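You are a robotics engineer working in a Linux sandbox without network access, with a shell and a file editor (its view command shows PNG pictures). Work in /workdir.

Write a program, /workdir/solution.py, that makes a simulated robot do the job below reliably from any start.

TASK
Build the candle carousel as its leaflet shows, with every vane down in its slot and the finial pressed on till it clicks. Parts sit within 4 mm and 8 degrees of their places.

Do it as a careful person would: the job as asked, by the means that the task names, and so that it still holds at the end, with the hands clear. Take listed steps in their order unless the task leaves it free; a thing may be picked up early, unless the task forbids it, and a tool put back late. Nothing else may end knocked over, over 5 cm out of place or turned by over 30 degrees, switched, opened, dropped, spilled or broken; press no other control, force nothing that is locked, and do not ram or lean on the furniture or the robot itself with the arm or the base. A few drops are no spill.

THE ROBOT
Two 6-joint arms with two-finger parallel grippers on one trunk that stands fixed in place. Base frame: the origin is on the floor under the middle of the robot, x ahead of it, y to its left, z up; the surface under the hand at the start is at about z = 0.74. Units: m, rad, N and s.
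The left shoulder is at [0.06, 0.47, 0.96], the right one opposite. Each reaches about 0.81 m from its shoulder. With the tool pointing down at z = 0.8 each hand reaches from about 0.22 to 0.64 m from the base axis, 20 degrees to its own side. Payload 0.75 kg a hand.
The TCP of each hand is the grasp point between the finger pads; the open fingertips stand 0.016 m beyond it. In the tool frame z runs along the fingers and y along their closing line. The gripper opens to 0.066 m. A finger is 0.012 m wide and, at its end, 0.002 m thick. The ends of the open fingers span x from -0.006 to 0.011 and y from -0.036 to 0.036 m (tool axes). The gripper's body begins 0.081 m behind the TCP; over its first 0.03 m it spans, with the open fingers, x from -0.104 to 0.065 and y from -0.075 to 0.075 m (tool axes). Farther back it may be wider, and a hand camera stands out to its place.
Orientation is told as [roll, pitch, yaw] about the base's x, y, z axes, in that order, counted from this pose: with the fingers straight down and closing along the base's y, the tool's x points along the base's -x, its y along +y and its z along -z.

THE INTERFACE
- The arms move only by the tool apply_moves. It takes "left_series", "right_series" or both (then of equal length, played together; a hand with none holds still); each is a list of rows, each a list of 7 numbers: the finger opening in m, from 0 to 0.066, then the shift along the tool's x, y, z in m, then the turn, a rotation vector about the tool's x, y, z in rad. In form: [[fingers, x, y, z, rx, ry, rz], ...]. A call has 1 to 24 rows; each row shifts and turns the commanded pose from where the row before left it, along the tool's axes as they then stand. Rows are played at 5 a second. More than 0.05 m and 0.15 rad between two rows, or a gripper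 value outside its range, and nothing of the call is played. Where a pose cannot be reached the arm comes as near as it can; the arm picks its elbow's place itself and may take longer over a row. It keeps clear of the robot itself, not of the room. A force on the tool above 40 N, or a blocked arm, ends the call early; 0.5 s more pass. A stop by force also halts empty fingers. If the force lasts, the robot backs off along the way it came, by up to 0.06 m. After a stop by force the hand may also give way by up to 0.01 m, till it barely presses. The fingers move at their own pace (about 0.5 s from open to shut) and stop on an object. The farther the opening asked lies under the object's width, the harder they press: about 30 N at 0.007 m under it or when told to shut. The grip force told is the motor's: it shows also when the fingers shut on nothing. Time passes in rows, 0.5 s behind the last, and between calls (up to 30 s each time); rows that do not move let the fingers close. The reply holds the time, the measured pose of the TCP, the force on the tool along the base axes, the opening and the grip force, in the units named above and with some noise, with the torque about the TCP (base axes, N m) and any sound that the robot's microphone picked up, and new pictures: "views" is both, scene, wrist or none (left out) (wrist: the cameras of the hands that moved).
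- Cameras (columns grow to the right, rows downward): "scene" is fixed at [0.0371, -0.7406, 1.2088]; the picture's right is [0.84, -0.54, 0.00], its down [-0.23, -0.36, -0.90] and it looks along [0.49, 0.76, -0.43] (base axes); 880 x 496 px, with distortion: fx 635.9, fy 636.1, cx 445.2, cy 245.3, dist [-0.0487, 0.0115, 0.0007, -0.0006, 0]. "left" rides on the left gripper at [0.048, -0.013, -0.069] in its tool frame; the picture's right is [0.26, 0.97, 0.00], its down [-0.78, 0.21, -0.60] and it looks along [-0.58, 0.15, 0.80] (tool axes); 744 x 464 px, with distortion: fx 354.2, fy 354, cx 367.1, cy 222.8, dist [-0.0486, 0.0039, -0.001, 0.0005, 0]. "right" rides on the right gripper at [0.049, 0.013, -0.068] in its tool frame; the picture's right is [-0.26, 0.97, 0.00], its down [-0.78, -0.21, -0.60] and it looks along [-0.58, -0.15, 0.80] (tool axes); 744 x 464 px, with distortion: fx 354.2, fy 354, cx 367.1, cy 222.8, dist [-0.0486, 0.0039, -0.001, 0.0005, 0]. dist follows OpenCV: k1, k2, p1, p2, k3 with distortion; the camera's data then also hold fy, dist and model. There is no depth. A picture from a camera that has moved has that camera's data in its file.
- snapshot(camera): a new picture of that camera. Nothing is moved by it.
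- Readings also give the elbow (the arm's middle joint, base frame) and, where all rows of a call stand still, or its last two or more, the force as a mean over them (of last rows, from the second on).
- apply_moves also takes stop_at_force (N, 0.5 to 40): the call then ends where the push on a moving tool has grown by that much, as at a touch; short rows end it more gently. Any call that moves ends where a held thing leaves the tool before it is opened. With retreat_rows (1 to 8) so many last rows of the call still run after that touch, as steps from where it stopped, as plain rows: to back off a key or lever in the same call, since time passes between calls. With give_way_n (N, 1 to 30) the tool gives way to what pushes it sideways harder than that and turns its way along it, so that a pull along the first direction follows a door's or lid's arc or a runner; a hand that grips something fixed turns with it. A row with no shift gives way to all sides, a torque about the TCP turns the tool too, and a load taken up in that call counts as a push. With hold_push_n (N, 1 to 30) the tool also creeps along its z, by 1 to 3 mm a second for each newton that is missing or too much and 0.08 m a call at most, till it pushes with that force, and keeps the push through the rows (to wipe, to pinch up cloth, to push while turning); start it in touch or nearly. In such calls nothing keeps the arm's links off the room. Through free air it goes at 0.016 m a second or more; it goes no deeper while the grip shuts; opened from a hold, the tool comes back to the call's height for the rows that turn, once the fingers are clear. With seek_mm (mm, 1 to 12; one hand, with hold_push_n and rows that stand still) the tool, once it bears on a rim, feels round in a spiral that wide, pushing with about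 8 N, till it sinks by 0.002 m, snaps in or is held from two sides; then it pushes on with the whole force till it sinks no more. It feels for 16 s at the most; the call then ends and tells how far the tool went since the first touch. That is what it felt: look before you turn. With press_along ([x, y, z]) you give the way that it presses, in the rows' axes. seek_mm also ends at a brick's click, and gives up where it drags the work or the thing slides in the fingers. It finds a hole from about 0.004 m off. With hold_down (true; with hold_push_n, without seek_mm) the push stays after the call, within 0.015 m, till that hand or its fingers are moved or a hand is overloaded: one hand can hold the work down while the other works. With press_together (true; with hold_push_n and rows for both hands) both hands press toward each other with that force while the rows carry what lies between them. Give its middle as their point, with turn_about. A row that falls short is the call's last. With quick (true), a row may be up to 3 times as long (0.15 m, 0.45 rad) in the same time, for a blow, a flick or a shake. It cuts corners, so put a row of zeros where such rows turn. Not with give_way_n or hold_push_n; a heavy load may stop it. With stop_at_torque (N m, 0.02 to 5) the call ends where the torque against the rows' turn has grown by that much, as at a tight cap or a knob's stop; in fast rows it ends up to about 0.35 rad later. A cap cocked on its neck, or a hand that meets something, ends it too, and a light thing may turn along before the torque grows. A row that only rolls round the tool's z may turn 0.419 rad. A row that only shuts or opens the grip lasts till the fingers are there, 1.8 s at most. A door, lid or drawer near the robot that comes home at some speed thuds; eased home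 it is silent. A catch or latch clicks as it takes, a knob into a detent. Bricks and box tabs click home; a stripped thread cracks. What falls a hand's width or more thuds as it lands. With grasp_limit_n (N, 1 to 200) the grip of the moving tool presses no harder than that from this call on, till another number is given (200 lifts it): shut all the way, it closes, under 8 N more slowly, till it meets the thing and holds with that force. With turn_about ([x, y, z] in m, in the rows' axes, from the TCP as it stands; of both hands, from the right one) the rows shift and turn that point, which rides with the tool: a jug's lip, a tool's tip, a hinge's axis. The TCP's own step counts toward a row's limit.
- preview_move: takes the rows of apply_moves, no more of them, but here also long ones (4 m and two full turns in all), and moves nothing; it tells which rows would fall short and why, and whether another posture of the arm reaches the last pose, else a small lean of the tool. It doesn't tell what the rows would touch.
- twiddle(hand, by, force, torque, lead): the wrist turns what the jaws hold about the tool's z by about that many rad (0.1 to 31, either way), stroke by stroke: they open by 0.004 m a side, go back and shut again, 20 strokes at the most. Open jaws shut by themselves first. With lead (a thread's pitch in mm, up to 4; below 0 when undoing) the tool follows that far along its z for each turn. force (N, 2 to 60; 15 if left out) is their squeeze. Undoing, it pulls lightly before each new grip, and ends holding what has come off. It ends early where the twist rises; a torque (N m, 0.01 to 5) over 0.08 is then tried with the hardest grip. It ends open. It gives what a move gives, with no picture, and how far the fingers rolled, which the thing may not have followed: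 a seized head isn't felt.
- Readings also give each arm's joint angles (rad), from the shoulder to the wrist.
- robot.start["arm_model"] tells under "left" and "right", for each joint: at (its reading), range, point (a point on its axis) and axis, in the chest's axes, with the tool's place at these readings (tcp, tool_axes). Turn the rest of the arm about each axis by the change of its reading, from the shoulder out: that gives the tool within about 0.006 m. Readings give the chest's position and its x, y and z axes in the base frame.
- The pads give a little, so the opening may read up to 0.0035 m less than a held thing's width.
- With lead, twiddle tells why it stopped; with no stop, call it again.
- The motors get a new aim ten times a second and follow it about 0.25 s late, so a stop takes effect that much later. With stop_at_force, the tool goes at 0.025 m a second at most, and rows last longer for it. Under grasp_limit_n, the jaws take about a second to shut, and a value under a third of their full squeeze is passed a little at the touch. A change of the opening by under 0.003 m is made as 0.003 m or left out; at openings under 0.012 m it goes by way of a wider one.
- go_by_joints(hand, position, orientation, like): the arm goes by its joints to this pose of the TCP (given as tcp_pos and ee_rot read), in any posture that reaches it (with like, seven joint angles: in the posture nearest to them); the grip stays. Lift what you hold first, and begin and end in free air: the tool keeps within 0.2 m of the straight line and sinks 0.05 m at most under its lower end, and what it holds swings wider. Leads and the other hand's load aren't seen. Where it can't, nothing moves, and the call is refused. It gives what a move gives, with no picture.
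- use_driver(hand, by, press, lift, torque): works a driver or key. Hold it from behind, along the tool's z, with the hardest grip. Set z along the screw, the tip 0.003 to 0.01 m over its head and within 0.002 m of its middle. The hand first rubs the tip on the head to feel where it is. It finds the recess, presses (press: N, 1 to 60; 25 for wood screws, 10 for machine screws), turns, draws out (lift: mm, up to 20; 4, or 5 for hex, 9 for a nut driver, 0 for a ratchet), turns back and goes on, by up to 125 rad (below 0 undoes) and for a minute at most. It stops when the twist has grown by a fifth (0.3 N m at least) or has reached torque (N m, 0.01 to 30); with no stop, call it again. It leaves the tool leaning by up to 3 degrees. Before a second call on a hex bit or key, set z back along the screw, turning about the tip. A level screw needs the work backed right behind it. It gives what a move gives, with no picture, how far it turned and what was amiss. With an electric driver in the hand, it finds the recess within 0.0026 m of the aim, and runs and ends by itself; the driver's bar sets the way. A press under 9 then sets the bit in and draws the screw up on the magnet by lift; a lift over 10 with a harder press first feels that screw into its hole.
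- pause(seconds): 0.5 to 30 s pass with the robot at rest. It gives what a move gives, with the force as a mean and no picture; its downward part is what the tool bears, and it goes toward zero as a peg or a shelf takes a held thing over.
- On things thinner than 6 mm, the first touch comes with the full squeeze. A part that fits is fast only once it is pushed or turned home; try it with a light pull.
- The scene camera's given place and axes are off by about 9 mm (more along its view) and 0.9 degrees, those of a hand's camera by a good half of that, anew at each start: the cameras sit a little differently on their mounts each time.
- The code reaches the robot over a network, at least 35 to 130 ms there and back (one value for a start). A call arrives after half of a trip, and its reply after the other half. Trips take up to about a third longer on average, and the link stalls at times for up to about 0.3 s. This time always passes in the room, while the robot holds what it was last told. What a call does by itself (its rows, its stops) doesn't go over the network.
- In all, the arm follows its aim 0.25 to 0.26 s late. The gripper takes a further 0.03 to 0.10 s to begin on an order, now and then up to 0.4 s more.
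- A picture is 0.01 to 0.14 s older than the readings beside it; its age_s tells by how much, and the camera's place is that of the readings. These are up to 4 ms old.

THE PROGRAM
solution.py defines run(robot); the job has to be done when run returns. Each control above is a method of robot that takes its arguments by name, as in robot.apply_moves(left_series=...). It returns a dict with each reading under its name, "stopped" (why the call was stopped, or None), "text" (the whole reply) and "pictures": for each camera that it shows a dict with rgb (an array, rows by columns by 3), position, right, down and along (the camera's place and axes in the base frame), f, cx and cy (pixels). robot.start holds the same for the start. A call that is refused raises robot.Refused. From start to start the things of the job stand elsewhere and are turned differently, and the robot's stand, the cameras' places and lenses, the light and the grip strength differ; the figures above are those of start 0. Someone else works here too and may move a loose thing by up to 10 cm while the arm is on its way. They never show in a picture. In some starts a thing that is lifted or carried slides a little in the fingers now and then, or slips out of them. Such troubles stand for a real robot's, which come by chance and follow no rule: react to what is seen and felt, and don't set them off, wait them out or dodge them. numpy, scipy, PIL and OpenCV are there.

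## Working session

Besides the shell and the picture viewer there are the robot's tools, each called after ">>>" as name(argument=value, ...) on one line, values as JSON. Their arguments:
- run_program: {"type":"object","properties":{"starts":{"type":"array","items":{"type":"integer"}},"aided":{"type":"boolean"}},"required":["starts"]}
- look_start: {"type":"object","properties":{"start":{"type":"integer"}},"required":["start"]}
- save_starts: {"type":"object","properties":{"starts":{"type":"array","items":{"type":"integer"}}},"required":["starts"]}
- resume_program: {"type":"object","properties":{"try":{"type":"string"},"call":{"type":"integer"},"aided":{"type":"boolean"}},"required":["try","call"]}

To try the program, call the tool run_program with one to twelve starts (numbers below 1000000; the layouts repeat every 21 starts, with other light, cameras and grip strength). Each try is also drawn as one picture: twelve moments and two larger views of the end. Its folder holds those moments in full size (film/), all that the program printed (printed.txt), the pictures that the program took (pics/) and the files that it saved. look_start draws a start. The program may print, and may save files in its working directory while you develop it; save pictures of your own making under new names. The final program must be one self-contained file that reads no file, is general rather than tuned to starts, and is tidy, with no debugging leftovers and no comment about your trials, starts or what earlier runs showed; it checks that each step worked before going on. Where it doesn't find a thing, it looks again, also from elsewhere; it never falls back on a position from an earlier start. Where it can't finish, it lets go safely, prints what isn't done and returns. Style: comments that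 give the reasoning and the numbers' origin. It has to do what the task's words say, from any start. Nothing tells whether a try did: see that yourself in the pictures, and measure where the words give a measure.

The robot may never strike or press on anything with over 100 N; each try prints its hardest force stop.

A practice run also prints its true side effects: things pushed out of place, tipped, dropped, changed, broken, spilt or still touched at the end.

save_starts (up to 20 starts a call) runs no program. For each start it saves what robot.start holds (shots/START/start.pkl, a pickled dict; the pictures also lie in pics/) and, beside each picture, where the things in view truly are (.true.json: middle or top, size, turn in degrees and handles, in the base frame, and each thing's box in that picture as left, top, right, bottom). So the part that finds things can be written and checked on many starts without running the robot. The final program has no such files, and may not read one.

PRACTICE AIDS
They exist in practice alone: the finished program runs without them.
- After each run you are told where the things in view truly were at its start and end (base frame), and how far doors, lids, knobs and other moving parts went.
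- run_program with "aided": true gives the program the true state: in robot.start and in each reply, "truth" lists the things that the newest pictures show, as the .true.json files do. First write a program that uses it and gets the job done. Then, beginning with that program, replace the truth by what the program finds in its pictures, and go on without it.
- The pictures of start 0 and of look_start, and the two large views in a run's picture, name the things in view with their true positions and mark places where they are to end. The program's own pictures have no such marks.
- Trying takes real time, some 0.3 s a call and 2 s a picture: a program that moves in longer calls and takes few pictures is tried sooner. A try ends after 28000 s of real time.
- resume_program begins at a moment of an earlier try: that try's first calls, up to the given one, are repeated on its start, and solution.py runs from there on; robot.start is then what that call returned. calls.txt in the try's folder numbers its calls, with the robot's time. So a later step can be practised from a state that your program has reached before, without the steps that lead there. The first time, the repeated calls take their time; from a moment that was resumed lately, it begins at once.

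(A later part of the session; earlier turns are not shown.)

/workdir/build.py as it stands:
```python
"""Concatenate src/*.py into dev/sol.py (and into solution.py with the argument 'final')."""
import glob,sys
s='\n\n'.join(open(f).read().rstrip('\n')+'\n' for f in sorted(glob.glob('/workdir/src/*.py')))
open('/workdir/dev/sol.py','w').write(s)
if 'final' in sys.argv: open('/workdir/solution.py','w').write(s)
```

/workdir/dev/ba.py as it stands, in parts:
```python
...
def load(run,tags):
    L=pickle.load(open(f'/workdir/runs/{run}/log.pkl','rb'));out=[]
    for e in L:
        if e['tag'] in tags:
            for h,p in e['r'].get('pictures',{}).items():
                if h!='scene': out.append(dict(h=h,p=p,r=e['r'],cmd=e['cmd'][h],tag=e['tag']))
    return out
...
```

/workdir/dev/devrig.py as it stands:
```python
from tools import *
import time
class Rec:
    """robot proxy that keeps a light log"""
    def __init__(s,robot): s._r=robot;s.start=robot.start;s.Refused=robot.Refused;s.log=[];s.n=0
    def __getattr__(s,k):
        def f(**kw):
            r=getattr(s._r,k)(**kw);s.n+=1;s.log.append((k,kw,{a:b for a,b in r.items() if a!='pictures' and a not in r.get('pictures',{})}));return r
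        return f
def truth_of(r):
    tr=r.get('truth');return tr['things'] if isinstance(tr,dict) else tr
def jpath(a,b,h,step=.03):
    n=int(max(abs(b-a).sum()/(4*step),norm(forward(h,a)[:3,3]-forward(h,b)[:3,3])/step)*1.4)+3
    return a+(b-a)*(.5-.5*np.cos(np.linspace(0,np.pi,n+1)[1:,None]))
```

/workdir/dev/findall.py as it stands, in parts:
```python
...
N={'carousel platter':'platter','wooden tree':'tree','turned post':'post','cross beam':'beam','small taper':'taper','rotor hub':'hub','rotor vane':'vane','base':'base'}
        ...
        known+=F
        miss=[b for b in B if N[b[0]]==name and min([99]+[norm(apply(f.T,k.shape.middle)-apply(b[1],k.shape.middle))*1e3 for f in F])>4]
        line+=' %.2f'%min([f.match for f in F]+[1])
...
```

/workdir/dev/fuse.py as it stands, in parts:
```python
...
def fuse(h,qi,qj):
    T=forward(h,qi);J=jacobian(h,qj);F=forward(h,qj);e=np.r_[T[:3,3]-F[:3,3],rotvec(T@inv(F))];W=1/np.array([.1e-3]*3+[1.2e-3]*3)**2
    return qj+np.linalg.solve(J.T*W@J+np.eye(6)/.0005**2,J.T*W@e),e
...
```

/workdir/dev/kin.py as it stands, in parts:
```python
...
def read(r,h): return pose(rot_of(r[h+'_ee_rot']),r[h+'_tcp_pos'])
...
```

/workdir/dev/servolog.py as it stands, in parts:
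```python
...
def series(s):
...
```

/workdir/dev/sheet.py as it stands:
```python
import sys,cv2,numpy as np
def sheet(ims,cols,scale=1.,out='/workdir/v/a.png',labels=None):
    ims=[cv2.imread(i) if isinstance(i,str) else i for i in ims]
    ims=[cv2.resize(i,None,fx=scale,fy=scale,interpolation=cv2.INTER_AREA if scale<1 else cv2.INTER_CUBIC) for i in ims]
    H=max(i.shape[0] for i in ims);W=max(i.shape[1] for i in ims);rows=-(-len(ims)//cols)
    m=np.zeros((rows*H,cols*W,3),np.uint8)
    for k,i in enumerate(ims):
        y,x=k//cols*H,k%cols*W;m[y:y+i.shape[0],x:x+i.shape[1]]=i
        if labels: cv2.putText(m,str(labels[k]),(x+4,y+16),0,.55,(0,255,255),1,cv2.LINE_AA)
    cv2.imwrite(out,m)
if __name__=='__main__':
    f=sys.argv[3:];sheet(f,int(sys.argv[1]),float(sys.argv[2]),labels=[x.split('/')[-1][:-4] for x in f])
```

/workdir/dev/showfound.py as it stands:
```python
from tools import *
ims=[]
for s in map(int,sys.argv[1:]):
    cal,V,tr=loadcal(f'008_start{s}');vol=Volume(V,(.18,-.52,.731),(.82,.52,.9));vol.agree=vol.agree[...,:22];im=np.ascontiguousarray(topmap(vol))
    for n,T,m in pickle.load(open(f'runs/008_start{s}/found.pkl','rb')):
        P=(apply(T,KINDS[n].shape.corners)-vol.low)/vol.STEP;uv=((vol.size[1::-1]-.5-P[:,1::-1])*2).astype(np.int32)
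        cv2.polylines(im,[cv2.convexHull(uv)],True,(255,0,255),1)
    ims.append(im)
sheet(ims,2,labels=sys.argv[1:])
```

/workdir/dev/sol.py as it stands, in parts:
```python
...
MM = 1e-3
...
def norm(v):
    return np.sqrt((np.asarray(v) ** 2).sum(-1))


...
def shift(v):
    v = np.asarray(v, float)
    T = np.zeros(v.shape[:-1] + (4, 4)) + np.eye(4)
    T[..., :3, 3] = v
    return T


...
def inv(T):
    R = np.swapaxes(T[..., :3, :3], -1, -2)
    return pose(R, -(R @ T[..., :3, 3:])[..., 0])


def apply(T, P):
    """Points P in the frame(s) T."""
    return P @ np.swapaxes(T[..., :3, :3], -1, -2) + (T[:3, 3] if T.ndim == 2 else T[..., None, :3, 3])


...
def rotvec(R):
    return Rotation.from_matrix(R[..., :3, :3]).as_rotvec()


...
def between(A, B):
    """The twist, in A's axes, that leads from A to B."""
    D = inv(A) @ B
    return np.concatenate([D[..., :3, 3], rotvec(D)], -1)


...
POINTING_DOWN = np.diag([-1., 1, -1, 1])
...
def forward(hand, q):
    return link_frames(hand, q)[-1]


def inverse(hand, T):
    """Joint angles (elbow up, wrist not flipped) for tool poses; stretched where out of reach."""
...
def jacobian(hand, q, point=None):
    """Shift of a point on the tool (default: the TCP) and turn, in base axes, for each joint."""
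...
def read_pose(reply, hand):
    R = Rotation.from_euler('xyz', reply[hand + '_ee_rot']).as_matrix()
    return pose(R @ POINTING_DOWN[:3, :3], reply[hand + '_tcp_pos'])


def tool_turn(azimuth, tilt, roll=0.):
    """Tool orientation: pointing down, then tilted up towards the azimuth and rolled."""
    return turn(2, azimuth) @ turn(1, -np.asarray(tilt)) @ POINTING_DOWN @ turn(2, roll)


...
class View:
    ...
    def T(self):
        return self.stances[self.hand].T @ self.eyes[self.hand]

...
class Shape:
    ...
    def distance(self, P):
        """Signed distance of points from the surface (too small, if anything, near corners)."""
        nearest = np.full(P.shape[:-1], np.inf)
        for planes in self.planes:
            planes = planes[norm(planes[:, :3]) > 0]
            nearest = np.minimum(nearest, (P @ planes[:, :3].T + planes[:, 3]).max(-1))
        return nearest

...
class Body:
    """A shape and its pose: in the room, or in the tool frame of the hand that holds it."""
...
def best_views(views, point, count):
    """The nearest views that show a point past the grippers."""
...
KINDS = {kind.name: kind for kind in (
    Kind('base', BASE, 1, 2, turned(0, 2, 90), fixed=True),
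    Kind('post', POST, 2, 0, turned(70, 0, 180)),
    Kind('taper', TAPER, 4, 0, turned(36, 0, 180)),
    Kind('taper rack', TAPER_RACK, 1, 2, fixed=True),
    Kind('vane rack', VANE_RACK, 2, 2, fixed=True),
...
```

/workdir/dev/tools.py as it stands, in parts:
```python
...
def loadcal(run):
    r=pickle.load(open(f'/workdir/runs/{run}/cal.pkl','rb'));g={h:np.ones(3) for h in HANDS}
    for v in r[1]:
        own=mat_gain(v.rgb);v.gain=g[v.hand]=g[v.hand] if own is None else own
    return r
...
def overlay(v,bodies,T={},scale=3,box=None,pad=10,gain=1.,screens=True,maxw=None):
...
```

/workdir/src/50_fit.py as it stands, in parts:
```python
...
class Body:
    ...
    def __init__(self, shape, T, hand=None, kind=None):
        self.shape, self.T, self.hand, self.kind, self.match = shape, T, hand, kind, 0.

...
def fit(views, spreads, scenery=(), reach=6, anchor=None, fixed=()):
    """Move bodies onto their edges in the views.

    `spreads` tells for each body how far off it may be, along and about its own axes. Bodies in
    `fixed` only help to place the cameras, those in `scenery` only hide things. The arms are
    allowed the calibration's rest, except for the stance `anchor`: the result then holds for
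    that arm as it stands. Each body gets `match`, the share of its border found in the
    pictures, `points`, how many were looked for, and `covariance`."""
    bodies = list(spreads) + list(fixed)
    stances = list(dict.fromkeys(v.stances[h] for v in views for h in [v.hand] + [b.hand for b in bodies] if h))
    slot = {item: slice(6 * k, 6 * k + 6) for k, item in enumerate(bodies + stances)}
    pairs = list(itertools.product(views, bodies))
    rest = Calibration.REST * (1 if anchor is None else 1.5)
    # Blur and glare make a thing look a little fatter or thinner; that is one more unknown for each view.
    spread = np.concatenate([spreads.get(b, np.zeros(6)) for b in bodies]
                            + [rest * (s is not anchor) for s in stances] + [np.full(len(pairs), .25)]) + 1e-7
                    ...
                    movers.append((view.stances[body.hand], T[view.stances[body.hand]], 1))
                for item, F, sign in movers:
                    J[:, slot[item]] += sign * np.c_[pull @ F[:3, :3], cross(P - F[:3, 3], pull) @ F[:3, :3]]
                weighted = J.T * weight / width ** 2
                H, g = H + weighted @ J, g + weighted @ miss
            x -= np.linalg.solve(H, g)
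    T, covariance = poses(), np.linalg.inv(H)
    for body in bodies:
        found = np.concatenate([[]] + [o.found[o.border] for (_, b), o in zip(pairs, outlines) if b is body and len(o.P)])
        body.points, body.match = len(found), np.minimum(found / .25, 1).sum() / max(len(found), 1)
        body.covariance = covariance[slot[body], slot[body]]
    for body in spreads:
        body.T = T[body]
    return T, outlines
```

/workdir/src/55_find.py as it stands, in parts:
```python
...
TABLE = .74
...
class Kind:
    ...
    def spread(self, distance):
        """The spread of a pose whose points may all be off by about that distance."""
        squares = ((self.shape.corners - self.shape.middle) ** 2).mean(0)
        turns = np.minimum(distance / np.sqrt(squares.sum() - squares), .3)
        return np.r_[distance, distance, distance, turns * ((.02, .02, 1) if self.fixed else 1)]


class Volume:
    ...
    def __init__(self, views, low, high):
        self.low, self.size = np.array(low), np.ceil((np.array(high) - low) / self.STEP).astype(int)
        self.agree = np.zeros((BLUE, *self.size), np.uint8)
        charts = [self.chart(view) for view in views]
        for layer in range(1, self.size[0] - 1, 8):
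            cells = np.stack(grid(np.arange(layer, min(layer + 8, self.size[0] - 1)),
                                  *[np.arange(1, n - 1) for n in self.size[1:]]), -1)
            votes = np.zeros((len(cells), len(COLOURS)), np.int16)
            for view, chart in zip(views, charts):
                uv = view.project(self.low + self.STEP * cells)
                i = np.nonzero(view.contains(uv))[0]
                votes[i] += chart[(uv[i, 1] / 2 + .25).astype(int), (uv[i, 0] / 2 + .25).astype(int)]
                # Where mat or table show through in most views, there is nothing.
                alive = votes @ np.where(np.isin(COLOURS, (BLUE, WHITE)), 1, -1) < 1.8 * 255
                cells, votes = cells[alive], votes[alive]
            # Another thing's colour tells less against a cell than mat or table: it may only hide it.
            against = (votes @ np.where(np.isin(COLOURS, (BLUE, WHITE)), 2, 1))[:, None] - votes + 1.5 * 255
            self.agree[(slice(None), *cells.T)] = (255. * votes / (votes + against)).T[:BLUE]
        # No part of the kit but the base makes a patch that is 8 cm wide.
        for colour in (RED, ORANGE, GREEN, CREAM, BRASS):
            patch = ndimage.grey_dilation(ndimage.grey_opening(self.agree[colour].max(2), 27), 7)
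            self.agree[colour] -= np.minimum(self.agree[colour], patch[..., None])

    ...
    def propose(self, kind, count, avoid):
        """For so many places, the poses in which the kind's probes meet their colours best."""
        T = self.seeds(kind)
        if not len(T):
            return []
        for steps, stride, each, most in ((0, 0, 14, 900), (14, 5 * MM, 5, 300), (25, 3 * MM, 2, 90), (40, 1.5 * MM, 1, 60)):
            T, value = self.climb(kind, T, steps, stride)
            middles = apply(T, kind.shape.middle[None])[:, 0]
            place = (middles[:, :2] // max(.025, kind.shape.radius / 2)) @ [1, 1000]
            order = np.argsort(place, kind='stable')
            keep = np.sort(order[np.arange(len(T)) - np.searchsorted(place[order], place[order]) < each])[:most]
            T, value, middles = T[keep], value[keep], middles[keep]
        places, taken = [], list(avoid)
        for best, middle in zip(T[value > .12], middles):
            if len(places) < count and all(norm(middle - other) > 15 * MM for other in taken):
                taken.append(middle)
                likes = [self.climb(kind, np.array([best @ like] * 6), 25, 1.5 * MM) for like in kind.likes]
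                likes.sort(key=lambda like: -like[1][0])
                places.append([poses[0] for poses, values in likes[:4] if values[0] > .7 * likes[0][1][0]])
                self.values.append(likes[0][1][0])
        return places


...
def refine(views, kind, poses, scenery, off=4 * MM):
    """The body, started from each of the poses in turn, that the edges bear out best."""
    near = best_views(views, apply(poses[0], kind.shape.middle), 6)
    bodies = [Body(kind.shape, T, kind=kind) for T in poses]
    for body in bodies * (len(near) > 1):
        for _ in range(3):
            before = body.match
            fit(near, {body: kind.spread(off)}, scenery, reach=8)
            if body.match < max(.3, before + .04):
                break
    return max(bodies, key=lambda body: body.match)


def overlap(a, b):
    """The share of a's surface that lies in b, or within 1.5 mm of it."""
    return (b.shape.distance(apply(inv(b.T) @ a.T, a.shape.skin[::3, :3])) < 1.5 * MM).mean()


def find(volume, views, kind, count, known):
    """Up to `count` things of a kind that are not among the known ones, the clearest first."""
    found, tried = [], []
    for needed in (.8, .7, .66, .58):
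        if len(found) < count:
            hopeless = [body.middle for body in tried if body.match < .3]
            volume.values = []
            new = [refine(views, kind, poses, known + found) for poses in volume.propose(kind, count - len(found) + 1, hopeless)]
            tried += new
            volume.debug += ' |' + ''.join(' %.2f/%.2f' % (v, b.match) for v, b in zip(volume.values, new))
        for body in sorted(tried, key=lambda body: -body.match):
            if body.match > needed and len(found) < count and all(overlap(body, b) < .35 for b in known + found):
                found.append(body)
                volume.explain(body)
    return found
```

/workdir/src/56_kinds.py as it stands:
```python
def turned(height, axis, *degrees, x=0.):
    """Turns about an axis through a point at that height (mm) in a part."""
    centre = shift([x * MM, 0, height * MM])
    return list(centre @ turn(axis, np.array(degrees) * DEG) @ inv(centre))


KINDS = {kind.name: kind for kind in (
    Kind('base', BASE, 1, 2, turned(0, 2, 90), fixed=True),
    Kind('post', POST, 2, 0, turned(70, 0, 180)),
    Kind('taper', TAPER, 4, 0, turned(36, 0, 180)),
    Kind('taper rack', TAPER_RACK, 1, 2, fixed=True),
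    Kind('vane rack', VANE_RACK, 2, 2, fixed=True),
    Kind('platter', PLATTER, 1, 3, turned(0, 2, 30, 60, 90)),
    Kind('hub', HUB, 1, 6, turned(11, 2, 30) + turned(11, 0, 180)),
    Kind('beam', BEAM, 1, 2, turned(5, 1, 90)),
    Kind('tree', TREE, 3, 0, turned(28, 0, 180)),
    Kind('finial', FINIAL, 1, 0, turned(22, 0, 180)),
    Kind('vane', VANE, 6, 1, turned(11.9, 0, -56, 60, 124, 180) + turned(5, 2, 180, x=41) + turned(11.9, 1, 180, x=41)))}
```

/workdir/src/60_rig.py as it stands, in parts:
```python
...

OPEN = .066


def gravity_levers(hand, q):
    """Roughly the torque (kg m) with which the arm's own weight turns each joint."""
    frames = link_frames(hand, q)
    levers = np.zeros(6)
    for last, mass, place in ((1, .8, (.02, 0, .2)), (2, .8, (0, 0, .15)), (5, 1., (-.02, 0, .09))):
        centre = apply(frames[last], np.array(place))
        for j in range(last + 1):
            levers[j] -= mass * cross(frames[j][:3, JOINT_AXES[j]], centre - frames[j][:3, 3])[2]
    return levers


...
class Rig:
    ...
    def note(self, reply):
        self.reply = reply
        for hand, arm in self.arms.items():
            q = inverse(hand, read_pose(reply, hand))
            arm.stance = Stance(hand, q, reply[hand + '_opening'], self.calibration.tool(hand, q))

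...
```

View /workdir/v/a.png

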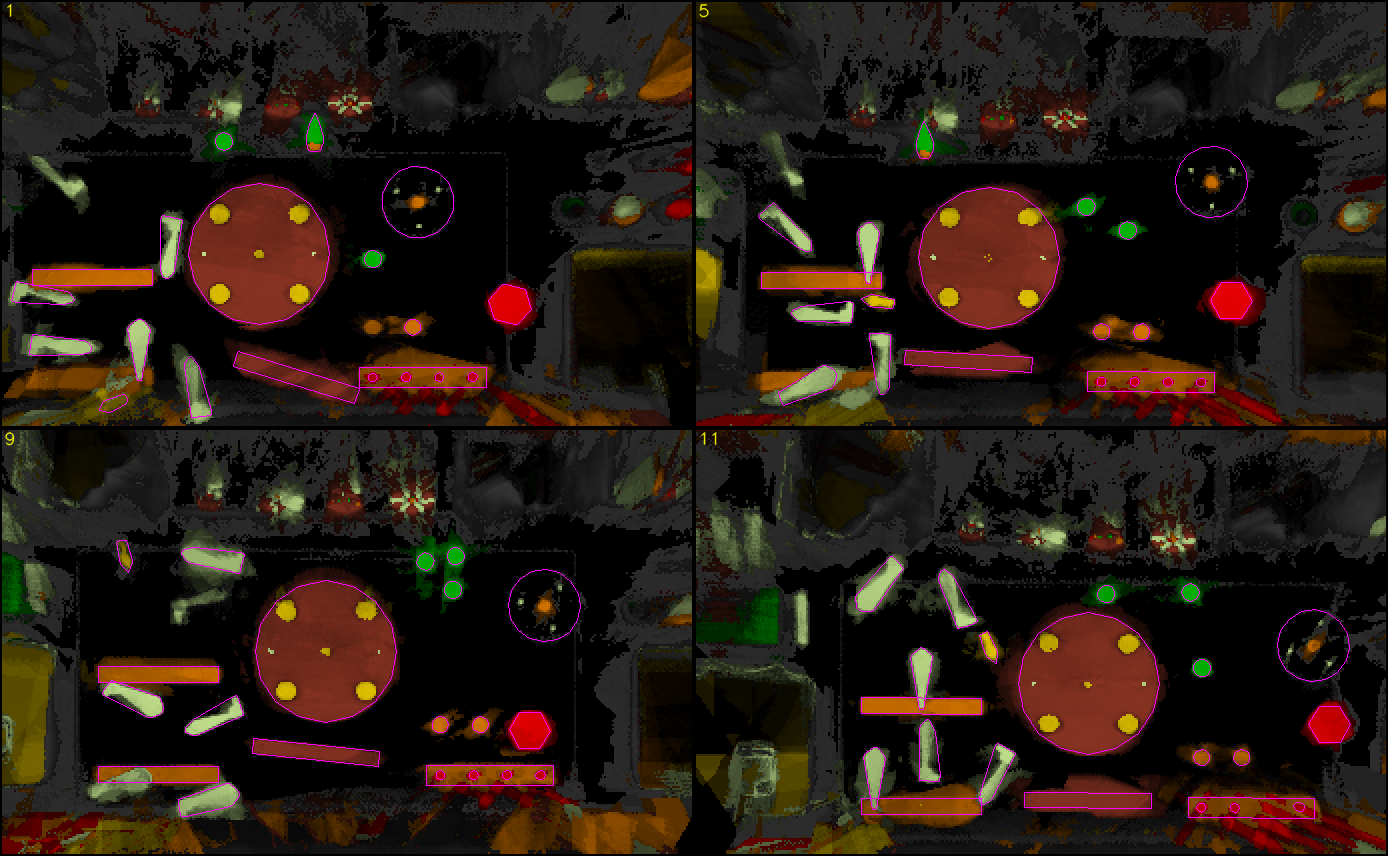

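```bash
cd /workdir && python - <<'E'
s=open('/workdir/src/55_find.py').read()
s=s.replace("ndimage.grey_opening(self.agree[colour].max(2), 27), 7)","ndimage.grey_opening(self.agree[colour, :, :, :10].max(2), 27), 5)")
old=s[s.index("        places, taken = [], list(avoid)"):s.index("                likes = [self.climb")]
s=s.replace(old,'''        places, taken = [], list(avoid)
        for best in T[value > .12]:
            body = Body(kind.shape, best)
            if len(places) < count and all(overlap(body, other, 7 * MM) < .4 for other in taken):
                taken.append(body)
''')
s=s.replace('''def overlap(a, b):
    """The share of a's surface that lies in b, or within 1.5 mm of it."""
    return (b.shape.distance(apply(inv(b.T) @ a.T, a.shape.skin[::3, :3])) < 1.5 * MM).mean()''','''def overlap(a, b, margin=1.5 * MM):
    """The share of a's surface that lies in b, or within the margin of it."""
    if norm(a.middle - b.middle) > a.shape.radius + b.shape.radius:
        return 0.
    return (b.shape.distance(apply(inv(b.T) @ a.T, a.shape.skin[::5, :3])) < margin).mean()''')
s=s.replace('''            hopeless = [body.middle for body in tried if body.match < .3]
''','''            settled = [b for b in known if b.kind is kind] + [b for b in tried if not .35 < b.match < .7]
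''').replace("count - len(found) + 1, hopeless)","count - len(found) + 1, settled)")
open('/workdir/src/55_find.py','w').write(s)
s=open('/workdir/dev/findall.py').read()
s=s.replace("""miss=[b for b in B if N[b[0]]==name and min([99]+[norm(apply(f.T,k.shape.middle)-apply(b[1],k.shape.middle))*1e3 for f in F])>4]""","""miss=[t for t in tr if N.get(t['name'])==name and min([99]+[norm(apply(f.T,k.shape.middle)-t['centre'])*1e3 for f in F])>8]""")
open('/workdir/dev/findall.py','w').write(s)
E
(./py dev/findall.py 0 1 2 3 4 5 > /tmp/o1 & sleep 1; ./py dev/findall.py 6 7 8 9 10 11; wait; cat /tmp/o1)
```

```text
   6 hub        0.7 1 miss 1  | 0.57/1.00 0.24/0.24
   6 vane       4.9 6 miss 1  | 0.48/0.97 0.42/0.96 0.52/0.90 0.42/0.86 0.34/0.27 0.37/0.77 0.31/0.20 | 0.34/0.25 0.31/1.00 0.31/0.61 | 0.31/0.42 0.32/0.58 | 0.33/0.78 0.31/0.16
6 vol 6 0.93 0.84 0.81 0.84 0.65 0.88 1.00 0.85 0.73 0.61 0.61 t 22
   7 taper      1.0 4 miss 1  | 0.62/0.82 0.62/0.81 0.56/0.81 0.56/0.83 0.47/0.41
   7 hub        0.8 1 miss 1  | 0.48/0.97 0.25/0.38
   7 tree       1.0 3 miss 1  | 0.47/0.80 0.48/0.70 0.47/0.76 0.21/0.32 | 0.20/0.13 0.19/0.10 0.18/0.10 0.19/0.42
   7 vane       3.9 6 miss 2  | 0.51/0.93 0.46/0.95 0.45/0.94 0.42/0.95 0.42/0.77 0.42/0.83 0.31/0.24 | 0.35/0.65 0.32/0.19
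7 vol 6 0.91 0.83 0.81 0.84 0.78 0.88 0.97 0.86 0.70 0.79 0.77 t 20
   8 hub        0.7 1 miss 1  | 0.49/0.99 0.22/0.37
   8 vane       5.7 5 miss 0  | 0.54/0.94 0.51/0.93 0.50/0.96 0.48/0.94 0.48/0.88 0.31/0.52 0.30/0.96 | 0.33/1.00 0.33/0.28 | 0.38/0.27 0.34/0.25 | 0.28/0.43 0.30/0.37
8 vol 7 0.90 0.79 0.80 0.85 0.77 0.93 0.99 0.87 0.70 0.82 0.88 t 24
   9 hub        0.8 1 miss 1  | 0.51/0.97 0.18/0.29
   9 vane       7.2 6 miss 1  | 0.52/0.92 0.56/0.95 0.47/0.92 0.45/0.91 0.33/0.95 0.31/0.28 0.33/0.91 | 0.36/0.22 0.35/0.52 0.38/0.87 | 0.37/0.71 0.43/0.96 0.44/0.58 | 0.44/0.99 0.41/0.59 0.36/0.91
9 vol 7 0.90 0.83 0.80 0.83 0.70 0.92 0.97 0.91 0.72 0.84 0.59 t 24
   10 hub        0.8 1 miss 1  | 0.51/0.96 0.23/0.22
10 vol 7 0.94 0.87 0.80 0.88 0.74 0.92 0.96 0.86 0.61 0.76 0.88 t 23
11 vol 7 0.91 0.88 0.82 0.88 0.86 0.95 0.97 0.92 0.67 0.77 0.88 t 19
0 vol 6 0.90 0.85 0.80 0.86 0.81 0.92 1.00 0.98 0.76 0.77 0.89 t 19
   1 hub        0.7 1 miss 1  | 0.55/0.99 0.15/0.17
1 vol 6 0.92 0.86 0.80 0.89 0.81 0.91 0.99 0.86 0.70 0.91 0.74 t 21
   2 hub        0.7 1 miss 1  | 0.57/0.99 0.42/0.99
2 vol 7 0.89 0.81 0.82 0.87 0.69 0.89 0.99 0.91 0.75 0.76 0.84 t 21
   3 vane       6.1 5 miss 1  | 0.48/0.94 0.45/0.36 0.40/0.87 0.44/0.87 0.39/0.93 0.31/0.34 0.29/0.28 | 0.47/0.95 0.29/0.44 0.28/0.28 | 0.33/0.88 0.29/0.52 | 0.32/0.90 0.29/0.51
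3 vol 7 0.90 0.78 0.80 0.84 0.94 0.91 0.98 0.84 0.69 0.76 0.87 t 24
   4 hub        0.7 1 miss 1  | 0.54/0.98 0.26/0.00
4 vol 7 0.90 0.75 0.78 0.82 0.78 0.91 0.98 0.86 0.66 0.91 0.90 t 21
   5 taper      1.1 4 miss 1  | 0.59/0.83 0.59/0.83 0.59/0.81 0.49/0.92 0.47/0.24
   5 vane       6.4 5 miss 0  | 0.49/0.62 0.48/0.95 0.44/0.65 0.43/0.92 0.37/0.95 0.37/0.95 0.30/0.29 | 0.46/0.91 0.46/0.41 0.35/0.98 0.35/0.76 | 0.56/0.95 0.39/0.88 0.36/0.98 | 0.31/0.30 0.32/0.99
5 vol 7 0.94 0.88 0.81 0.91 0.74 0.93 0.98 0.86 0.69 0.82 0.91 t 22
```

```bash
cd /workdir && cat > /tmp/a.py <<'E'
from tools import *
ims=[];lab=[]
for s,name in ((6,'hub'),(9,'hub'),(3,'hub'),(6,'vane'),(9,'vane'),(7,'vane')):
    cal,V,tr=loadcal(f'008_start{s}');F=[f for f in pickle.load(open(f'runs/008_start{s}/found.pkl','rb')) if f[0]==name];f=min(F,key=lambda f:f[2]);b=Body(KINDS[name].shape,f[1])
    print(s,name,b.middle*1e3,b.T[:3,2],round(f[2],2),[(t['centre'],t['tilt'],t['foot_top_z']) for t in tr if name in t['name'] and norm(t['centre']-b.middle)<.03])
    for v in best_views(V,b.middle,3): ims.append(overlay(v,[b],scale=5,pad=20,maxw=260))
sheet(ims,6)
E
./py /tmp/a.py
```

```text
6 hub [ 423.38 -270.33  756.12] [ 0. -0. -1.] 1.0 [([0.42, -0.274, 0.763], 0, [0.748, 0.778])]
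9 hub [ 366.73 -275.35  752.1 ] [ 0.    0.01 -1.  ] 0.97 [([0.369, -0.274, 0.763], 0, [0.748, 0.778])]
3 hub [ 422.28 -319.65  756.24] [ 0.  0. -1.] 0.98 [([0.422, -0.321, 0.763], 0, [0.748, 0.778])]
6 vane [277.3  403.9  768.13] [ 0.01  0.11 -0.99] 0.61 [([0.278, 0.404, 0.761], 31, [0.735, 0.787])]
9 vane [632.36 194.04 743.74] [-1.   -0.03  0.08] 0.59 [([0.63, 0.2, 0.758], 83, [0.734, 0.783])]
7 vane [485.14 350.44 782.18] [ 0.01 -0.05 -1.  ] 0.77 [([0.494, 0.35, 0.767], 2, [0.749, 0.786])]
```

View /workdir/v/a.png

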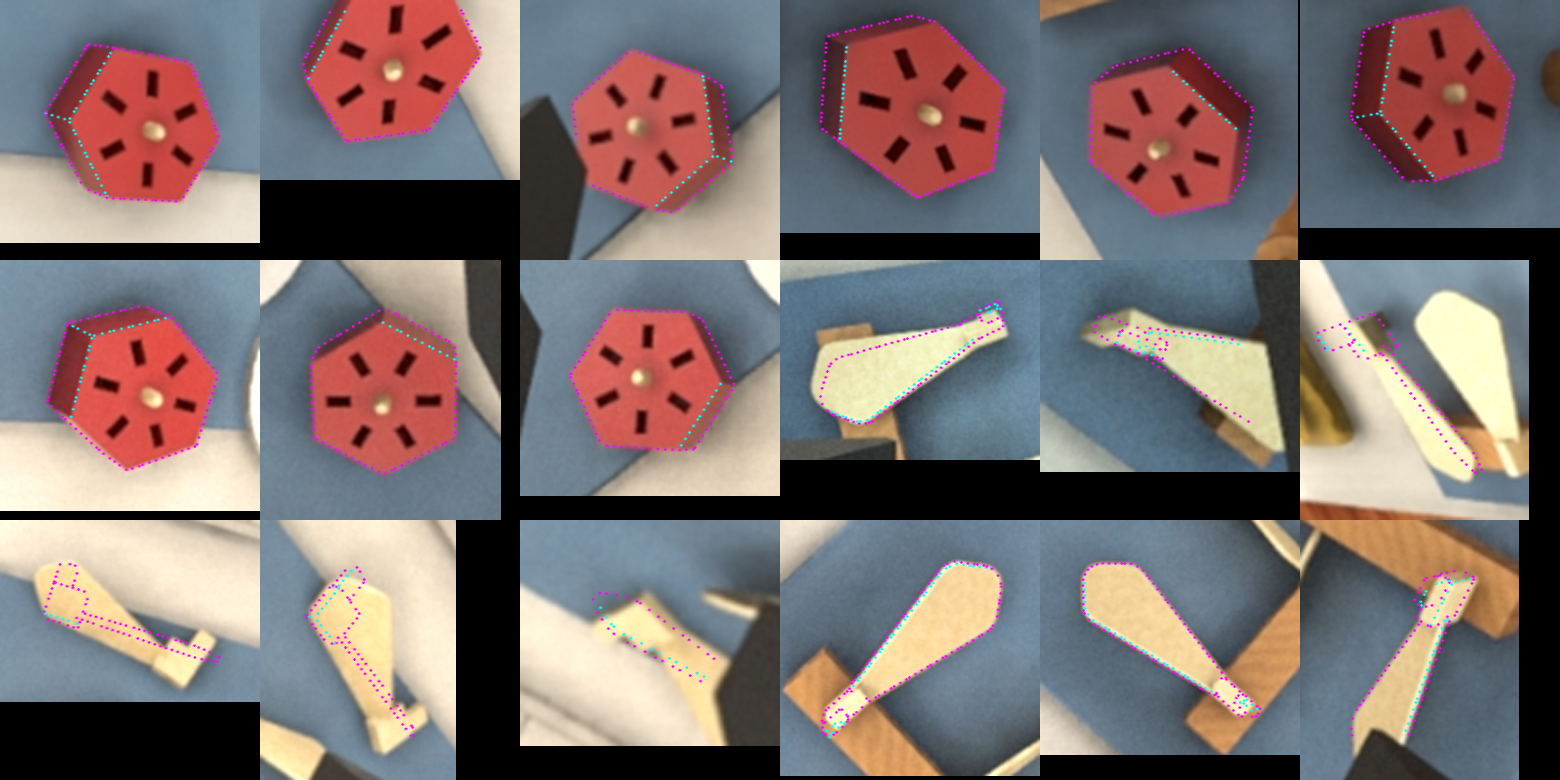

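```bash
cd /workdir && python - <<'E'
s=open('/workdir/src/50_fit.py').read()
old=s[s.index("        found = np.concatenate([[]]"):s.index("        body.covariance =")]
s=s.replace(old,'''        found, border = np.hstack([np.zeros((2, 0))] + [[np.minimum(o.found / .22, 1), o.border]
                                                        for (_, b), o in zip(pairs, outlines) if b is body and len(o.P)])
        body.points, body.match = border.sum(), found @ border / max(border.sum(), 1)
        body.merit = (found - .6) @ border + .3 * found @ (1 - border)
''')
s=s.replace("self.shape, self.T, self.hand, self.kind, self.match = shape, T, hand, kind, 0.","self.shape, self.T, self.hand, self.kind = shape, T, hand, kind\n        self.match = self.merit = self.points = 0.")
s=s.replace('''Each body gets `match`, the share of its border found in the
    pictures, `points`, how many were looked for, and `covariance`."""''','''Each body gets `points`, the number of border points looked for,
    `match`, the share of them found, `merit`, which also counts inner edges, and `covariance`."""''')
open('/workdir/src/50_fit.py','w').write(s)
s=open('/workdir/src/55_find.py').read()
old=s[s.index("    bodies = [Body(kind.shape, T, kind=kind) for T in poses]"):s.index("def overlap")]
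s=s.replace(old,'''
    def settled(T):
        body = Body(kind.shape, T, kind=kind)
        for _ in range(3 * (len(near) > 1)):
            before = body.match
            fit(near, {body: kind.spread(off)}, scenery, reach=8)
            if body.match < max(.3, before + .04):
                break
        if apply(body.T, kind.shape.corners)[:, 2].min() < TABLE - 6 * MM:
            body.match, body.merit = body.match / 2, min(body.merit, 0)
        return body

    best = max(map(settled, poses), key=lambda body: body.merit)
    if .45 < best.match < .85:
        best = max([best] + [settled(best.T @ like) for like in kind.likes[1:]], key=lambda body: body.merit)
    return best


''')
s=s.replace("for body in sorted(tried, key=lambda body: -body.match):","for body in sorted(tried, key=lambda body: -body.match):")
open('/workdir/src/55_find.py','w').write(s)
E
(./py dev/findall.py 0 1 2 3 4 5 > /tmp/o1 & sleep 1; ./py dev/findall.py 6 7 8 9 10 11; wait; cat /tmp/o1) | cut -c1-220
```

```text
6 vol 5 0.94 0.85 0.81 0.86 0.67 0.88 0.98 0.86 0.74 0.70 0.78 t 21
   7 beam       1.0 1 miss 1  | 0.51/0.70 0.39/0.11 | 0.41/0.12 0.39/0.09
   7 tree       1.4 3 miss 1  | 0.49/0.71 0.47/0.80 0.46/0.78 0.20/0.10 | 0.21/0.21 0.19/0.44 0.19/0.12 0.19/0.12
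   7 vane       3.4 6 miss 3  | 0.50/0.92 0.48/0.96 0.47/0.83 0.44/0.98 0.44/0.92 0.43/0.95 0.30/0.14
7 vol 6 0.91 0.85 0.81 0.81 0.81 0.89 0.94 0.70 0.71 0.78 0.83 t 20
8 vol 6 0.91 0.81 0.80 0.86 0.78 0.93 0.98 0.89 0.72 0.82 0.81 t 20
9 vol 6 0.91 0.83 0.79 0.85 0.77 0.92 0.95 0.91 0.71 0.85 0.61 t 23
   10 vane       3.1 6 miss 1  | 0.53/0.93 0.53/0.94 0.41/0.89 0.41/0.90 0.39/0.98 0.38/0.85 0.36/0.25
10 vol 7 0.95 0.88 0.81 0.90 0.76 0.93 0.95 0.88 0.61 0.84 0.85 t 21
11 vol 6 0.92 0.90 0.83 0.90 0.86 0.95 0.97 0.88 0.68 0.79 0.91 t 18
0 vol 6 0.91 0.87 0.81 0.87 0.81 0.92 0.98 0.98 0.77 0.77 0.90 t 18
   1 vane       6.6 5 miss 1  | 0.44/0.94 0.43/0.42 0.39/0.85 0.38/0.21 0.38/0.89 0.33/0.22 0.33/0.83 | 0.42/0.93 0.32/0.96 0.31/0.96 | 0.40/1.00 0.35/0.96 | 0.36/0.00 0.36/0.96
1 vol 6 0.93 0.87 0.81 0.92 0.83 0.91 0.97 0.88 0.70 0.91 0.83 t 23
2 vol 7 0.91 0.84 0.81 0.88 0.69 0.90 0.96 0.92 0.76 0.79 0.85 t 20
3 vol 6 0.91 0.81 0.80 0.86 0.94 0.92 0.97 0.88 0.70 0.77 0.87 t 21
   4 taper      1.8 4 miss 1  | 0.61/0.80 0.59/0.79 0.60/0.79 0.58/0.82 0.48/0.29 | 0.48/0.34 0.48/0.13 0.39/0.00
4 vol 6 0.91 0.76 0.79 0.84 0.78 0.91 0.97 0.73 0.67 0.92 0.90 t 20
   5 vane       5.8 5 miss 0  | 0.54/0.96 0.49/0.96 0.45/0.93 0.41/0.93 0.36/0.96 0.35/0.42 0.33/0.96 | 0.35/0.97 0.36/0.97 | 0.34/0.14 0.32/0.34 | 0.35/0.93 0.28/0.49
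5 vol 6 0.95 0.91 0.80 0.92 0.74 0.94 0.98 0.85 0.70 0.86 0.93 t 22
```

```bash
cd /workdir && python - <<'E'
s=open('/workdir/src/50_fit.py').read()
s=s.replace("body.merit = (found - .6) @ border + .3 * found @ (1 - border)","body.merit = body.match + .15 * np.log(1 + found.sum())")
open('/workdir/src/50_fit.py','w').write(s)
s=open('/workdir/src/55_find.py').read()
s=s.replace("body.match / 2, min(body.merit, 0)","body.match / 2, body.merit / 2")
open('/workdir/src/55_find.py','w').write(s)
E
cat > /tmp/a.py <<'E'
from fuse import *
S=series(5)['right'];Q=[fuse('right',x[3],x[4])[0] for x in S];i=[k for k,x in enumerate(S) if x[1]==0][9]
for k in range(i-3,i+26): print('%5.1f %2d'%(S[k][0],S[k][1]),'dA',(S[k][2]-S[k-1][2])*1e3,'dq',(Q[k]-Q[k-1])*1e3,'lead',(S[k][2]-Q[k])*1e3)
E
./py /tmp/a.py
```

```text
112.8  0 dA [   0.0    0.0    0.0    0.0    0.0    0.0] dq [  -0.0   -0.2    0.1   -0.0    0.2    0.0] lead [   8.4  -32.2    5.7  -11.2   -9.9   11.7]
118.5 24 dA [ 285.6 -421.6  -99.3 -703.2 -245.3  464.0] dq [ 256.9 -437.9  -85.2 -673.6 -248.1  439.0] lead [  37.1  -15.9   -8.3  -40.8   -7.1   36.8]
120.1  5 dA [  22.4  -33.2   -6.6  -54.7  -19.3   36.0] dq [  23.7  -31.0   -7.3  -54.9  -25.2   36.9] lead [  35.8  -18.1   -7.6  -40.5   -1.2   35.9]
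138.7  0 dA [   0.0    0.0    0.0    0.0    0.0    0.0] dq [   6.0   -7.0   -4.8   -8.3   -1.2    2.0] lead [  29.9  -11.1   -2.8  -32.3   -0.0   33.9]
165.8  0 dA [   0.0    0.0    0.0    0.0    0.0    0.0] dq [   1.1   -4.5   -0.5   -0.8   -1.8    1.9] lead [  28.8   -6.7   -2.3  -31.5    1.8   32.0]
188.3  0 dA [   0.0    0.0    0.0    0.0    0.0    0.0] dq [   0.1   -2.8    0.2    0.1    0.1    0.1] lead [  28.7   -3.8   -2.6  -31.6    1.7   31.8]
211.4  0 dA [   0.0    0.0    0.0    0.0    0.0    0.0] dq [   0.3   -0.8   -0.3   -0.7    0.1    0.1] lead [  28.4   -3.1   -2.3  -30.9    1.6   31.8]
236.6 24 dA [ 488.8  490.8 -316.4 -173.6 -261.5  279.7] dq [ 502.7  470.3 -300.1 -179.8 -264.0  294.8] lead [  14.5   17.5  -18.5  -24.6    4.1   16.7]
240.8 18 dA [ 325.9  304.9 -197.2 -124.3 -158.6  192.1] dq [ 333.5  310.7 -209.3 -137.9 -146.2  200.0] lead [   6.9   11.7   -6.3  -11.0   -8.3    8.7]
242.8  7 dA [  -0.0    9.3   95.1  -24.2  -84.2   36.2] dq [   3.0    9.0   84.9  -29.8  -90.9   40.3] lead [   3.8   12.1    3.9   -5.5   -1.6    4.7]
243.8  2 dA [  -4.1    0.5    2.5    5.1   -3.8  -13.1] dq [   0.2    1.2    4.1    3.6   -2.0   -8.3] lead [  -0.4   11.4    2.3   -4.0   -3.4   -0.0]
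244.8  2 dA [   0.8  -41.1   -2.9  -11.7   -1.9   19.0] dq [  -3.4   -3.9    2.6    0.2   -3.1    1.2] lead [   3.7  -25.7   -3.2  -15.9   -2.3   17.8]
245.7  1 dA [  -4.1   16.2    3.6   15.1   -4.6  -15.5] dq [  -2.2   -0.5    0.4    2.7   -3.5   -0.2] lead [   1.8   -9.0   -0.0   -3.5   -3.3    2.5]
249.3  0 dA [   0.0    0.0    0.0    0.0    0.0    0.0] dq [  -0.8   -1.0    2.5    0.5   -2.1    0.1] lead [   2.6   -8.0   -2.5   -4.0   -1.3    2.3]
251.1  6 dA [   4.3   29.1   16.1  -15.2  -14.0   17.8] dq [   1.4    7.0   15.0  -10.4  -19.6    8.9] lead [   5.5   14.1   -1.4   -8.8    4.3   11.3]
252.1  2 dA [  -5.4  -22.8    2.1   18.2   -9.4   -8.7] dq [  -3.2   -0.3    0.6   19.2    0.4   -7.0] lead [   3.4   -8.3    0.1   -9.8   -5.5    9.7]
253.1  2 dA [  -3.1   -0.9   -0.8   -3.5   -0.1  -20.2] dq [  -0.8   -0.1   -0.2   -0.1   -0.2  -11.9] lead [   1.0   -9.1   -0.4  -13.1   -5.4    1.3]
254.2  2 dA [  -0.9   -0.7    1.2   19.1   -2.4   12.8] dq [  -0.6   -0.1   -0.4    3.7   -4.9    8.8] lead [   0.8   -9.7    1.2    2.3   -2.9    5.4]
255.2  2 dA [  -0.9    1.2   -3.7    1.4    9.1  -19.4] dq [  -2.3   -0.1   -0.3   10.2    2.6  -19.8] lead [   2.2   -8.4   -2.2   -6.5    3.6    5.7]
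256.2  2 dA [  -1.6   -0.7    1.5    0.7    1.8    8.0] dq [  -0.8   -0.4    0.2    1.9    1.8    3.9] lead [   1.4   -8.7   -0.9   -7.7    3.5    9.8]
257.8  5 dA [  11.9   26.9   10.6  -41.5  -13.3   34.0] dq [   8.0    5.5    8.9  -38.9   -8.7   33.0] lead [   5.2   12.7    0.8  -10.3   -1.2   10.8]
259.9  7 dA [  -0.0    6.7   23.4  -10.8  -28.3   14.7] dq [   1.7    7.6   21.2  -13.9  -27.1   16.2] lead [   3.5   11.7    3.0   -7.2   -2.4    9.4]
265.3 24 dA [-145.2  130.0 -378.4  392.1  357.7 -688.1] dq [-142.3  124.3 -354.7  392.8  345.9 -683.1] lead [   0.6   17.5  -20.7   -8.0    9.4    4.3]
269.9 20 dA [-103.6   99.2 -275.7  288.5  266.5 -508.4] dq [-104.4  109.6 -298.0  283.3  282.3 -507.1] lead [   1.5    7.1    1.6   -2.7   -6.3    3.1]
272.0  7 dA [   8.0  -63.4  150.4   10.6 -118.0  -37.8] dq [   3.3  -19.8  137.6   16.0 -110.0  -38.8] lead [   6.2  -36.5   14.4   -8.1  -14.3    4.1]
273.1  2 dA [  -6.3   -1.6  -14.2   -6.0   19.5    9.6] dq [  -1.4  -11.9    5.0   -3.9   -0.1    3.9] lead [   1.2  -26.3   -4.8  -10.2    5.3    9.8]
274.1  2 dA [  -1.3   42.2    6.6   17.9  -10.8  -16.7] dq [  -4.5    3.2   12.1   17.5   -3.8  -19.8] lead [   4.4   12.8  -10.4   -9.9   -1.7   12.9]
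274.9  1 dA [  -4.4  -20.9    6.6    6.5    1.4   -8.0] dq [  -3.9    1.2   -1.6    1.3    3.7   -5.1] lead [   3.9   -9.3   -2.1   -4.7   -4.1    9.9]
278.5  0 dA [   0.0    0.0    0.0    0.0    0.0    0.0] dq [  -0.6   -0.2    0.0   -0.2    0.2   -0.1] lead [   4.5   -9.1   -2.2   -4.5   -4.2    9.9]
```

```bash
cd /workdir && python - <<'E'
s=open('/workdir/src/60_rig.py').read()
s=s.replace('''def gravity_levers(''','''def read_joints(reply, hand):
    """The joint angles; the TCP's place, which is read more finely, sharpens them."""
    q = np.delete(reply[hand + '_joint angles'], 2) * JOINT_SIGNS[hand]
    T, told, J = forward(hand, q), read_pose(reply, hand), jacobian(hand, q)
    weighted = J.T / np.array([.1 * MM] * 3 + [.0012] * 3) ** 2
    return q + np.linalg.solve(weighted @ J + np.eye(6) / .0005 ** 2,
                               weighted @ np.r_[told[:3, 3] - T[:3, 3], rotvec(told @ inv(T))])


def gravity_levers(''',1)
s=s.replace("OPEN = .066\n","OPEN = .066\nJOINT_SIGNS = {'left': np.array([-1, 1, 1, -1, 1, -1]), 'right': np.ones(6)}\n")
s=s.replace("q = inverse(hand, read_pose(reply, hand))\n            arm.stance","q = read_joints(reply, hand)\n            arm.stance")
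open('/workdir/src/60_rig.py','w').write(s)
E
python build.py; cat > solution.py <<'E'
import os;os.environ['OMP_NUM_THREADS']=os.environ['OPENBLAS_NUM_THREADS']='1'
import sys;sys.path.insert(0,'/workdir/dev')
from devrig import *
def run(robot):
    R=Rec(robot);L=[];h='right';S={}
    def log(tag,r):
        L.append((tag,r['t'],S['aim'].copy(),read_joints(r,h),np.array(r[h+'_ft_force'])))
        if r['stopped']: print(tag,r['text'][:400])
    def gbj(T):
        r=R.go_by_joints(hand=h,position=T[:3,3].tolist(),orientation=Rotation.from_matrix(T[:3,:3]@POINTING_DOWN[:3,:3].T).as_euler('xyz').tolist());S['aim']=inverse(h,T);log('gbj',r);return r
    def go(aims,tag,still=0,**k):
        rows=[]
        for a in aims: rows.append([.066]+between(forward(h,S['aim']),forward(h,a)).tolist());S['aim']=a
        r=R.apply_moves(**{h+'_series':rows+[[.066]+[0.]*6]*still},**k);log(tag,r);return r
    def wait(t): log('wait',R.pause(seconds=t))
    T=shift([.46,-.06,1.0])@tool_turn(.8,.7,0);print(gbj(T)['text'][:300]);wait(1);wait(3)
    d=np.array([1.5,4,2,2,2,2])*1e-3
    for sgn,n in ((1,9),(-1,16),(1,16)):
        for k in range(n): go([S['aim']+sgn*d],'step');wait(.5);wait(.5)
    for amp in (6,10,15):
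      for sgn in (-1,1,-1,1):
        go([S['aim']+sgn*d*amp*(k+1)/4 for k in range(4)],'rev%d'%amp);wait(.5);wait(1)
    for rep in range(6):
        a=S['aim']+np.random.default_rng(rep).normal(size=6)*.002;P=np.array([5,26,9,10,7,10])*1e-3
        go([a+P*(-1)**k*(1.2-k/14) for k in range(14)]+[a],'dither');wait(1)
    # touch the table
    T=shift([.40,-.42,.84])@tool_turn(0,.1,0);gbj(T);wait(1)
    go([inverse(h,shift([0,0,-.01*k])@T) for k in range(1,11)],'touch',stop_at_force=8);wait(1)
    S['aim']=L[-1][3]
    for k in range(8): go([inverse(h,shift([0,0,.004])@forward(h,S['aim']))],'up',still=2)
    gbj(T)
    pickle.dump(L,open('L.pkl','wb'))
E
```

```text
(no output)
```

>>> run_program(starts=[1,11], aided=true)

```text
start 1: the program ran to its end; ended at 226 s after 187 calls; force stops 0; side effects: none; picture: runs/009_start1/film.png
truly, at the start (base frame, m): carousel platter middle [0.515, -0.108, 0.83], turned 92.0 degrees; wooden tree middle [0.621, 0.047, 0.755], turned 81.0 degrees; wooden tree middle [0.607, 0.183, 0.768], turned -175.0 degrees; wooden tree middle [0.43, -0.04, 0.776], turned -110.0 degrees; turned post middle [0.328, -0.04, 0.818], turned -90.0 degrees; turned post middle [0.328, -0.1, 0.818], turned -90.0 degrees; cross beam middle [0.254, 0.074, 0.753], turned -107.0 degrees; small taper middle [0.253, -0.04, 0.784], turned -90.0 degrees; small taper middle [0.253, -0.09, 0.784], turned -90.0 degrees; small taper middle [0.253, -0.14, 0.784], turned -90.0 degrees; small taper middle [0.253, -0.19, 0.784], turned -90.0 degrees; rotor hub middle [0.361, -0.247, 0.762], turned 46.0 degrees; rotor vane middle [0.239, 0.222, 0.758], turned 4.0 degrees; rotor vane middle [0.296, 0.427, 0.758], turned -101.0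 degrees; rotor vane middle [0.294, 0.31, 0.767], turned 0.0 degrees; rotor vane middle [0.373, 0.453, 0.758], turned -104.0 degrees
truly, at the end (base frame, m): carousel platter middle [0.515, -0.108, 0.83], turned 92.0 degrees; wooden tree middle [0.621, 0.047, 0.755], turned 81.0 degrees; wooden tree middle [0.607, 0.183, 0.768], turned -175.0 degrees; wooden tree middle [0.43, -0.04, 0.776], turned -110.0 degrees; turned post middle [0.328, -0.04, 0.818], turned -90.0 degrees; turned post middle [0.328, -0.1, 0.818], turned -90.0 degrees; cross beam middle [0.254, 0.074, 0.753], turned -107.0 degrees; small taper middle [0.253, -0.04, 0.784], turned -90.0 degrees; small taper middle [0.253, -0.09, 0.784], turned -90.0 degrees; small taper middle [0.253, -0.14, 0.784], turned -90.0 degrees; small taper middle [0.253, -0.19, 0.784], turned -90.0 degrees; rotor hub middle [0.361, -0.247, 0.762], turned 46.0 degrees; rotor vane middle [0.239, 0.222, 0.758], turned 4.0 degrees; rotor vane middle [0.296, 0.427, 0.758], turned -101.0 degrees; rotor vane middle [0.294, 0.31, 0.767], turned 0.0 degrees; rotor vane middle [0.373, 0.453, 0.758], turned -104.0 degrees
t: 1.8
left_tcp_pos: [0.3525, 0.2257, 1.0131]
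left_ee_rot: [0.007, 0.007, 0.0]
left_ft_force: [-2.7, 1.6, -1.6]
left_wrist_torque: [-0.13, -0.15, 0.0]
left_opening: 0.066
left_grasp_force: 0.1
left_joint angles: [0.696, 0.089, 0.0, 1.618, -0.002, 1.445, 0.695]
left_elbow: [0.126, 0.4149, 1.2541]
rig
touch t: 213.7
left_tcp_pos: [0.3526, 0.2256, 1.0133]
left_ee_rot: [0.009, 0.009, 0.0]
left_ft_force: [-0.6, -0.4, 0.3]
left_wrist_torque: [0.01, -0.02, 0.03]
left_opening: 0.066
left_grasp_force: 0.1
left_joint angles: [0.696, 0.091, 0.0, 1.616, 0.0, 1.447, 0.695]
left_elbow: [0.1261, 0.415, 1.2533]
right_tcp_pos: [0.3995, -0.4189, 0.7633]
right_ee_rot: [0.003, -0.096, 0.006]
right_ft_force: [-4.1, 0.6

start 11: the program crashed; ended at 0 s after 1 calls; force stops 0; side effects: none; picture: runs/009_start11/film.png
truly, at the start (base frame, m): carousel platter middle [0.496, -0.407, 0.83], turned 13.0 degrees; wooden tree middle [0.462, -0.24, 0.776], turned 57.0 degrees; wooden tree middle [0.575, -0.222, 0.776], turned 54.0 degrees; wooden tree middle [0.572, -0.096, 0.776], turned -172.0 degrees; turned post middle [0.328, -0.24, 0.818], turned -90.0 degrees; turned post middle [0.328, -0.3, 0.818], turned -90.0 degrees; cross beam middle [0.263, -0.07, 0.753], turned -90.0 degrees; small taper middle [0.253, -0.24, 0.784], turned -90.0 degrees; small taper middle [0.253, -0.29, 0.784], turned -90.0 degrees; small taper middle [0.253, -0.34, 0.784], turned -90.0 degrees; rotor hub middle [0.378, -0.432, 0.763], turned 61.0 degrees; rotor vane middle [0.294, 0.25, 0.767], turned 0.0 degrees; rotor vane middle [0.337, 0.166, 0.758], turned -4.0 degrees; rotor vane middle [0.3, 0.074, 0.759], turned 150.0 degrees; rotor vane middle [0.567, 0.127, 0.758], turned 18.0 degrees; rotor vane middle [0.444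, 0.18, 0.767], turned 0.0 degrees
truly, at the end (base frame, m): carousel platter middle [0.496, -0.407, 0.83], turned 13.0 degrees; wooden tree middle [0.462, -0.24, 0.776], turned 57.0 degrees; wooden tree middle [0.575, -0.222, 0.776], turned 54.0 degrees; wooden tree middle [0.572, -0.096, 0.776], turned -172.0 degrees; turned post middle [0.328, -0.24, 0.818], turned -90.0 degrees; turned post middle [0.328, -0.3, 0.818], turned -90.0 degrees; cross beam middle [0.263, -0.07, 0.753], turned -90.0 degrees; small taper middle [0.253, -0.24, 0.784], turned -90.0 degrees; small taper middle [0.253, -0.29, 0.784], turned -90.0 degrees; small taper middle [0.253, -0.34, 0.784], turned -90.0 degrees; rotor hub middle [0.378, -0.432, 0.763], turned 61.0 degrees; rotor vane middle [0.294, 0.25, 0.767], turned 0.0 degrees; rotor vane middle [0.337, 0.166, 0.758], turned -4.0 degrees; rotor vane middle [0.3, 0.074, 0.759], turned 150.0 degrees; rotor vane middle [0.567, 0.127, 0.758], turned 18.0 degrees; rotor vane middle [0.444, 0.18, 0.767], turned 0.0 degrees
Traceback (most recent call last):
  File "solution.py", line 16, in run
    T=shift([.46,-.06,1.0])@tool_turn(.8,.7,0);print(gbj(T)['text'][:300]);wait(1);wait(3)
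                                                     ~~~^^^
  File "solution.py", line 10, in gbj
    r=R.go_by_joints(hand=h,position=T[:3,3].tolist(),orientation=Rotation.from_matrix(T[:3,:3]@POINTING_DOWN[:3,:3].T).as_euler('xyz').tolist());S['aim']=inverse(h,T);log('gbj',r);return r
  File "/workdir/dev/devrig.py", line 8, in f
    r=getattr(s._r,k)(**kw);s.n+=1;s.log.append((k,kw,{a:b for a,b in r.items() if a!='pictures' and a not in r.get('pictures',{})}));return r
Refused: it found no way there; nothing moved
```

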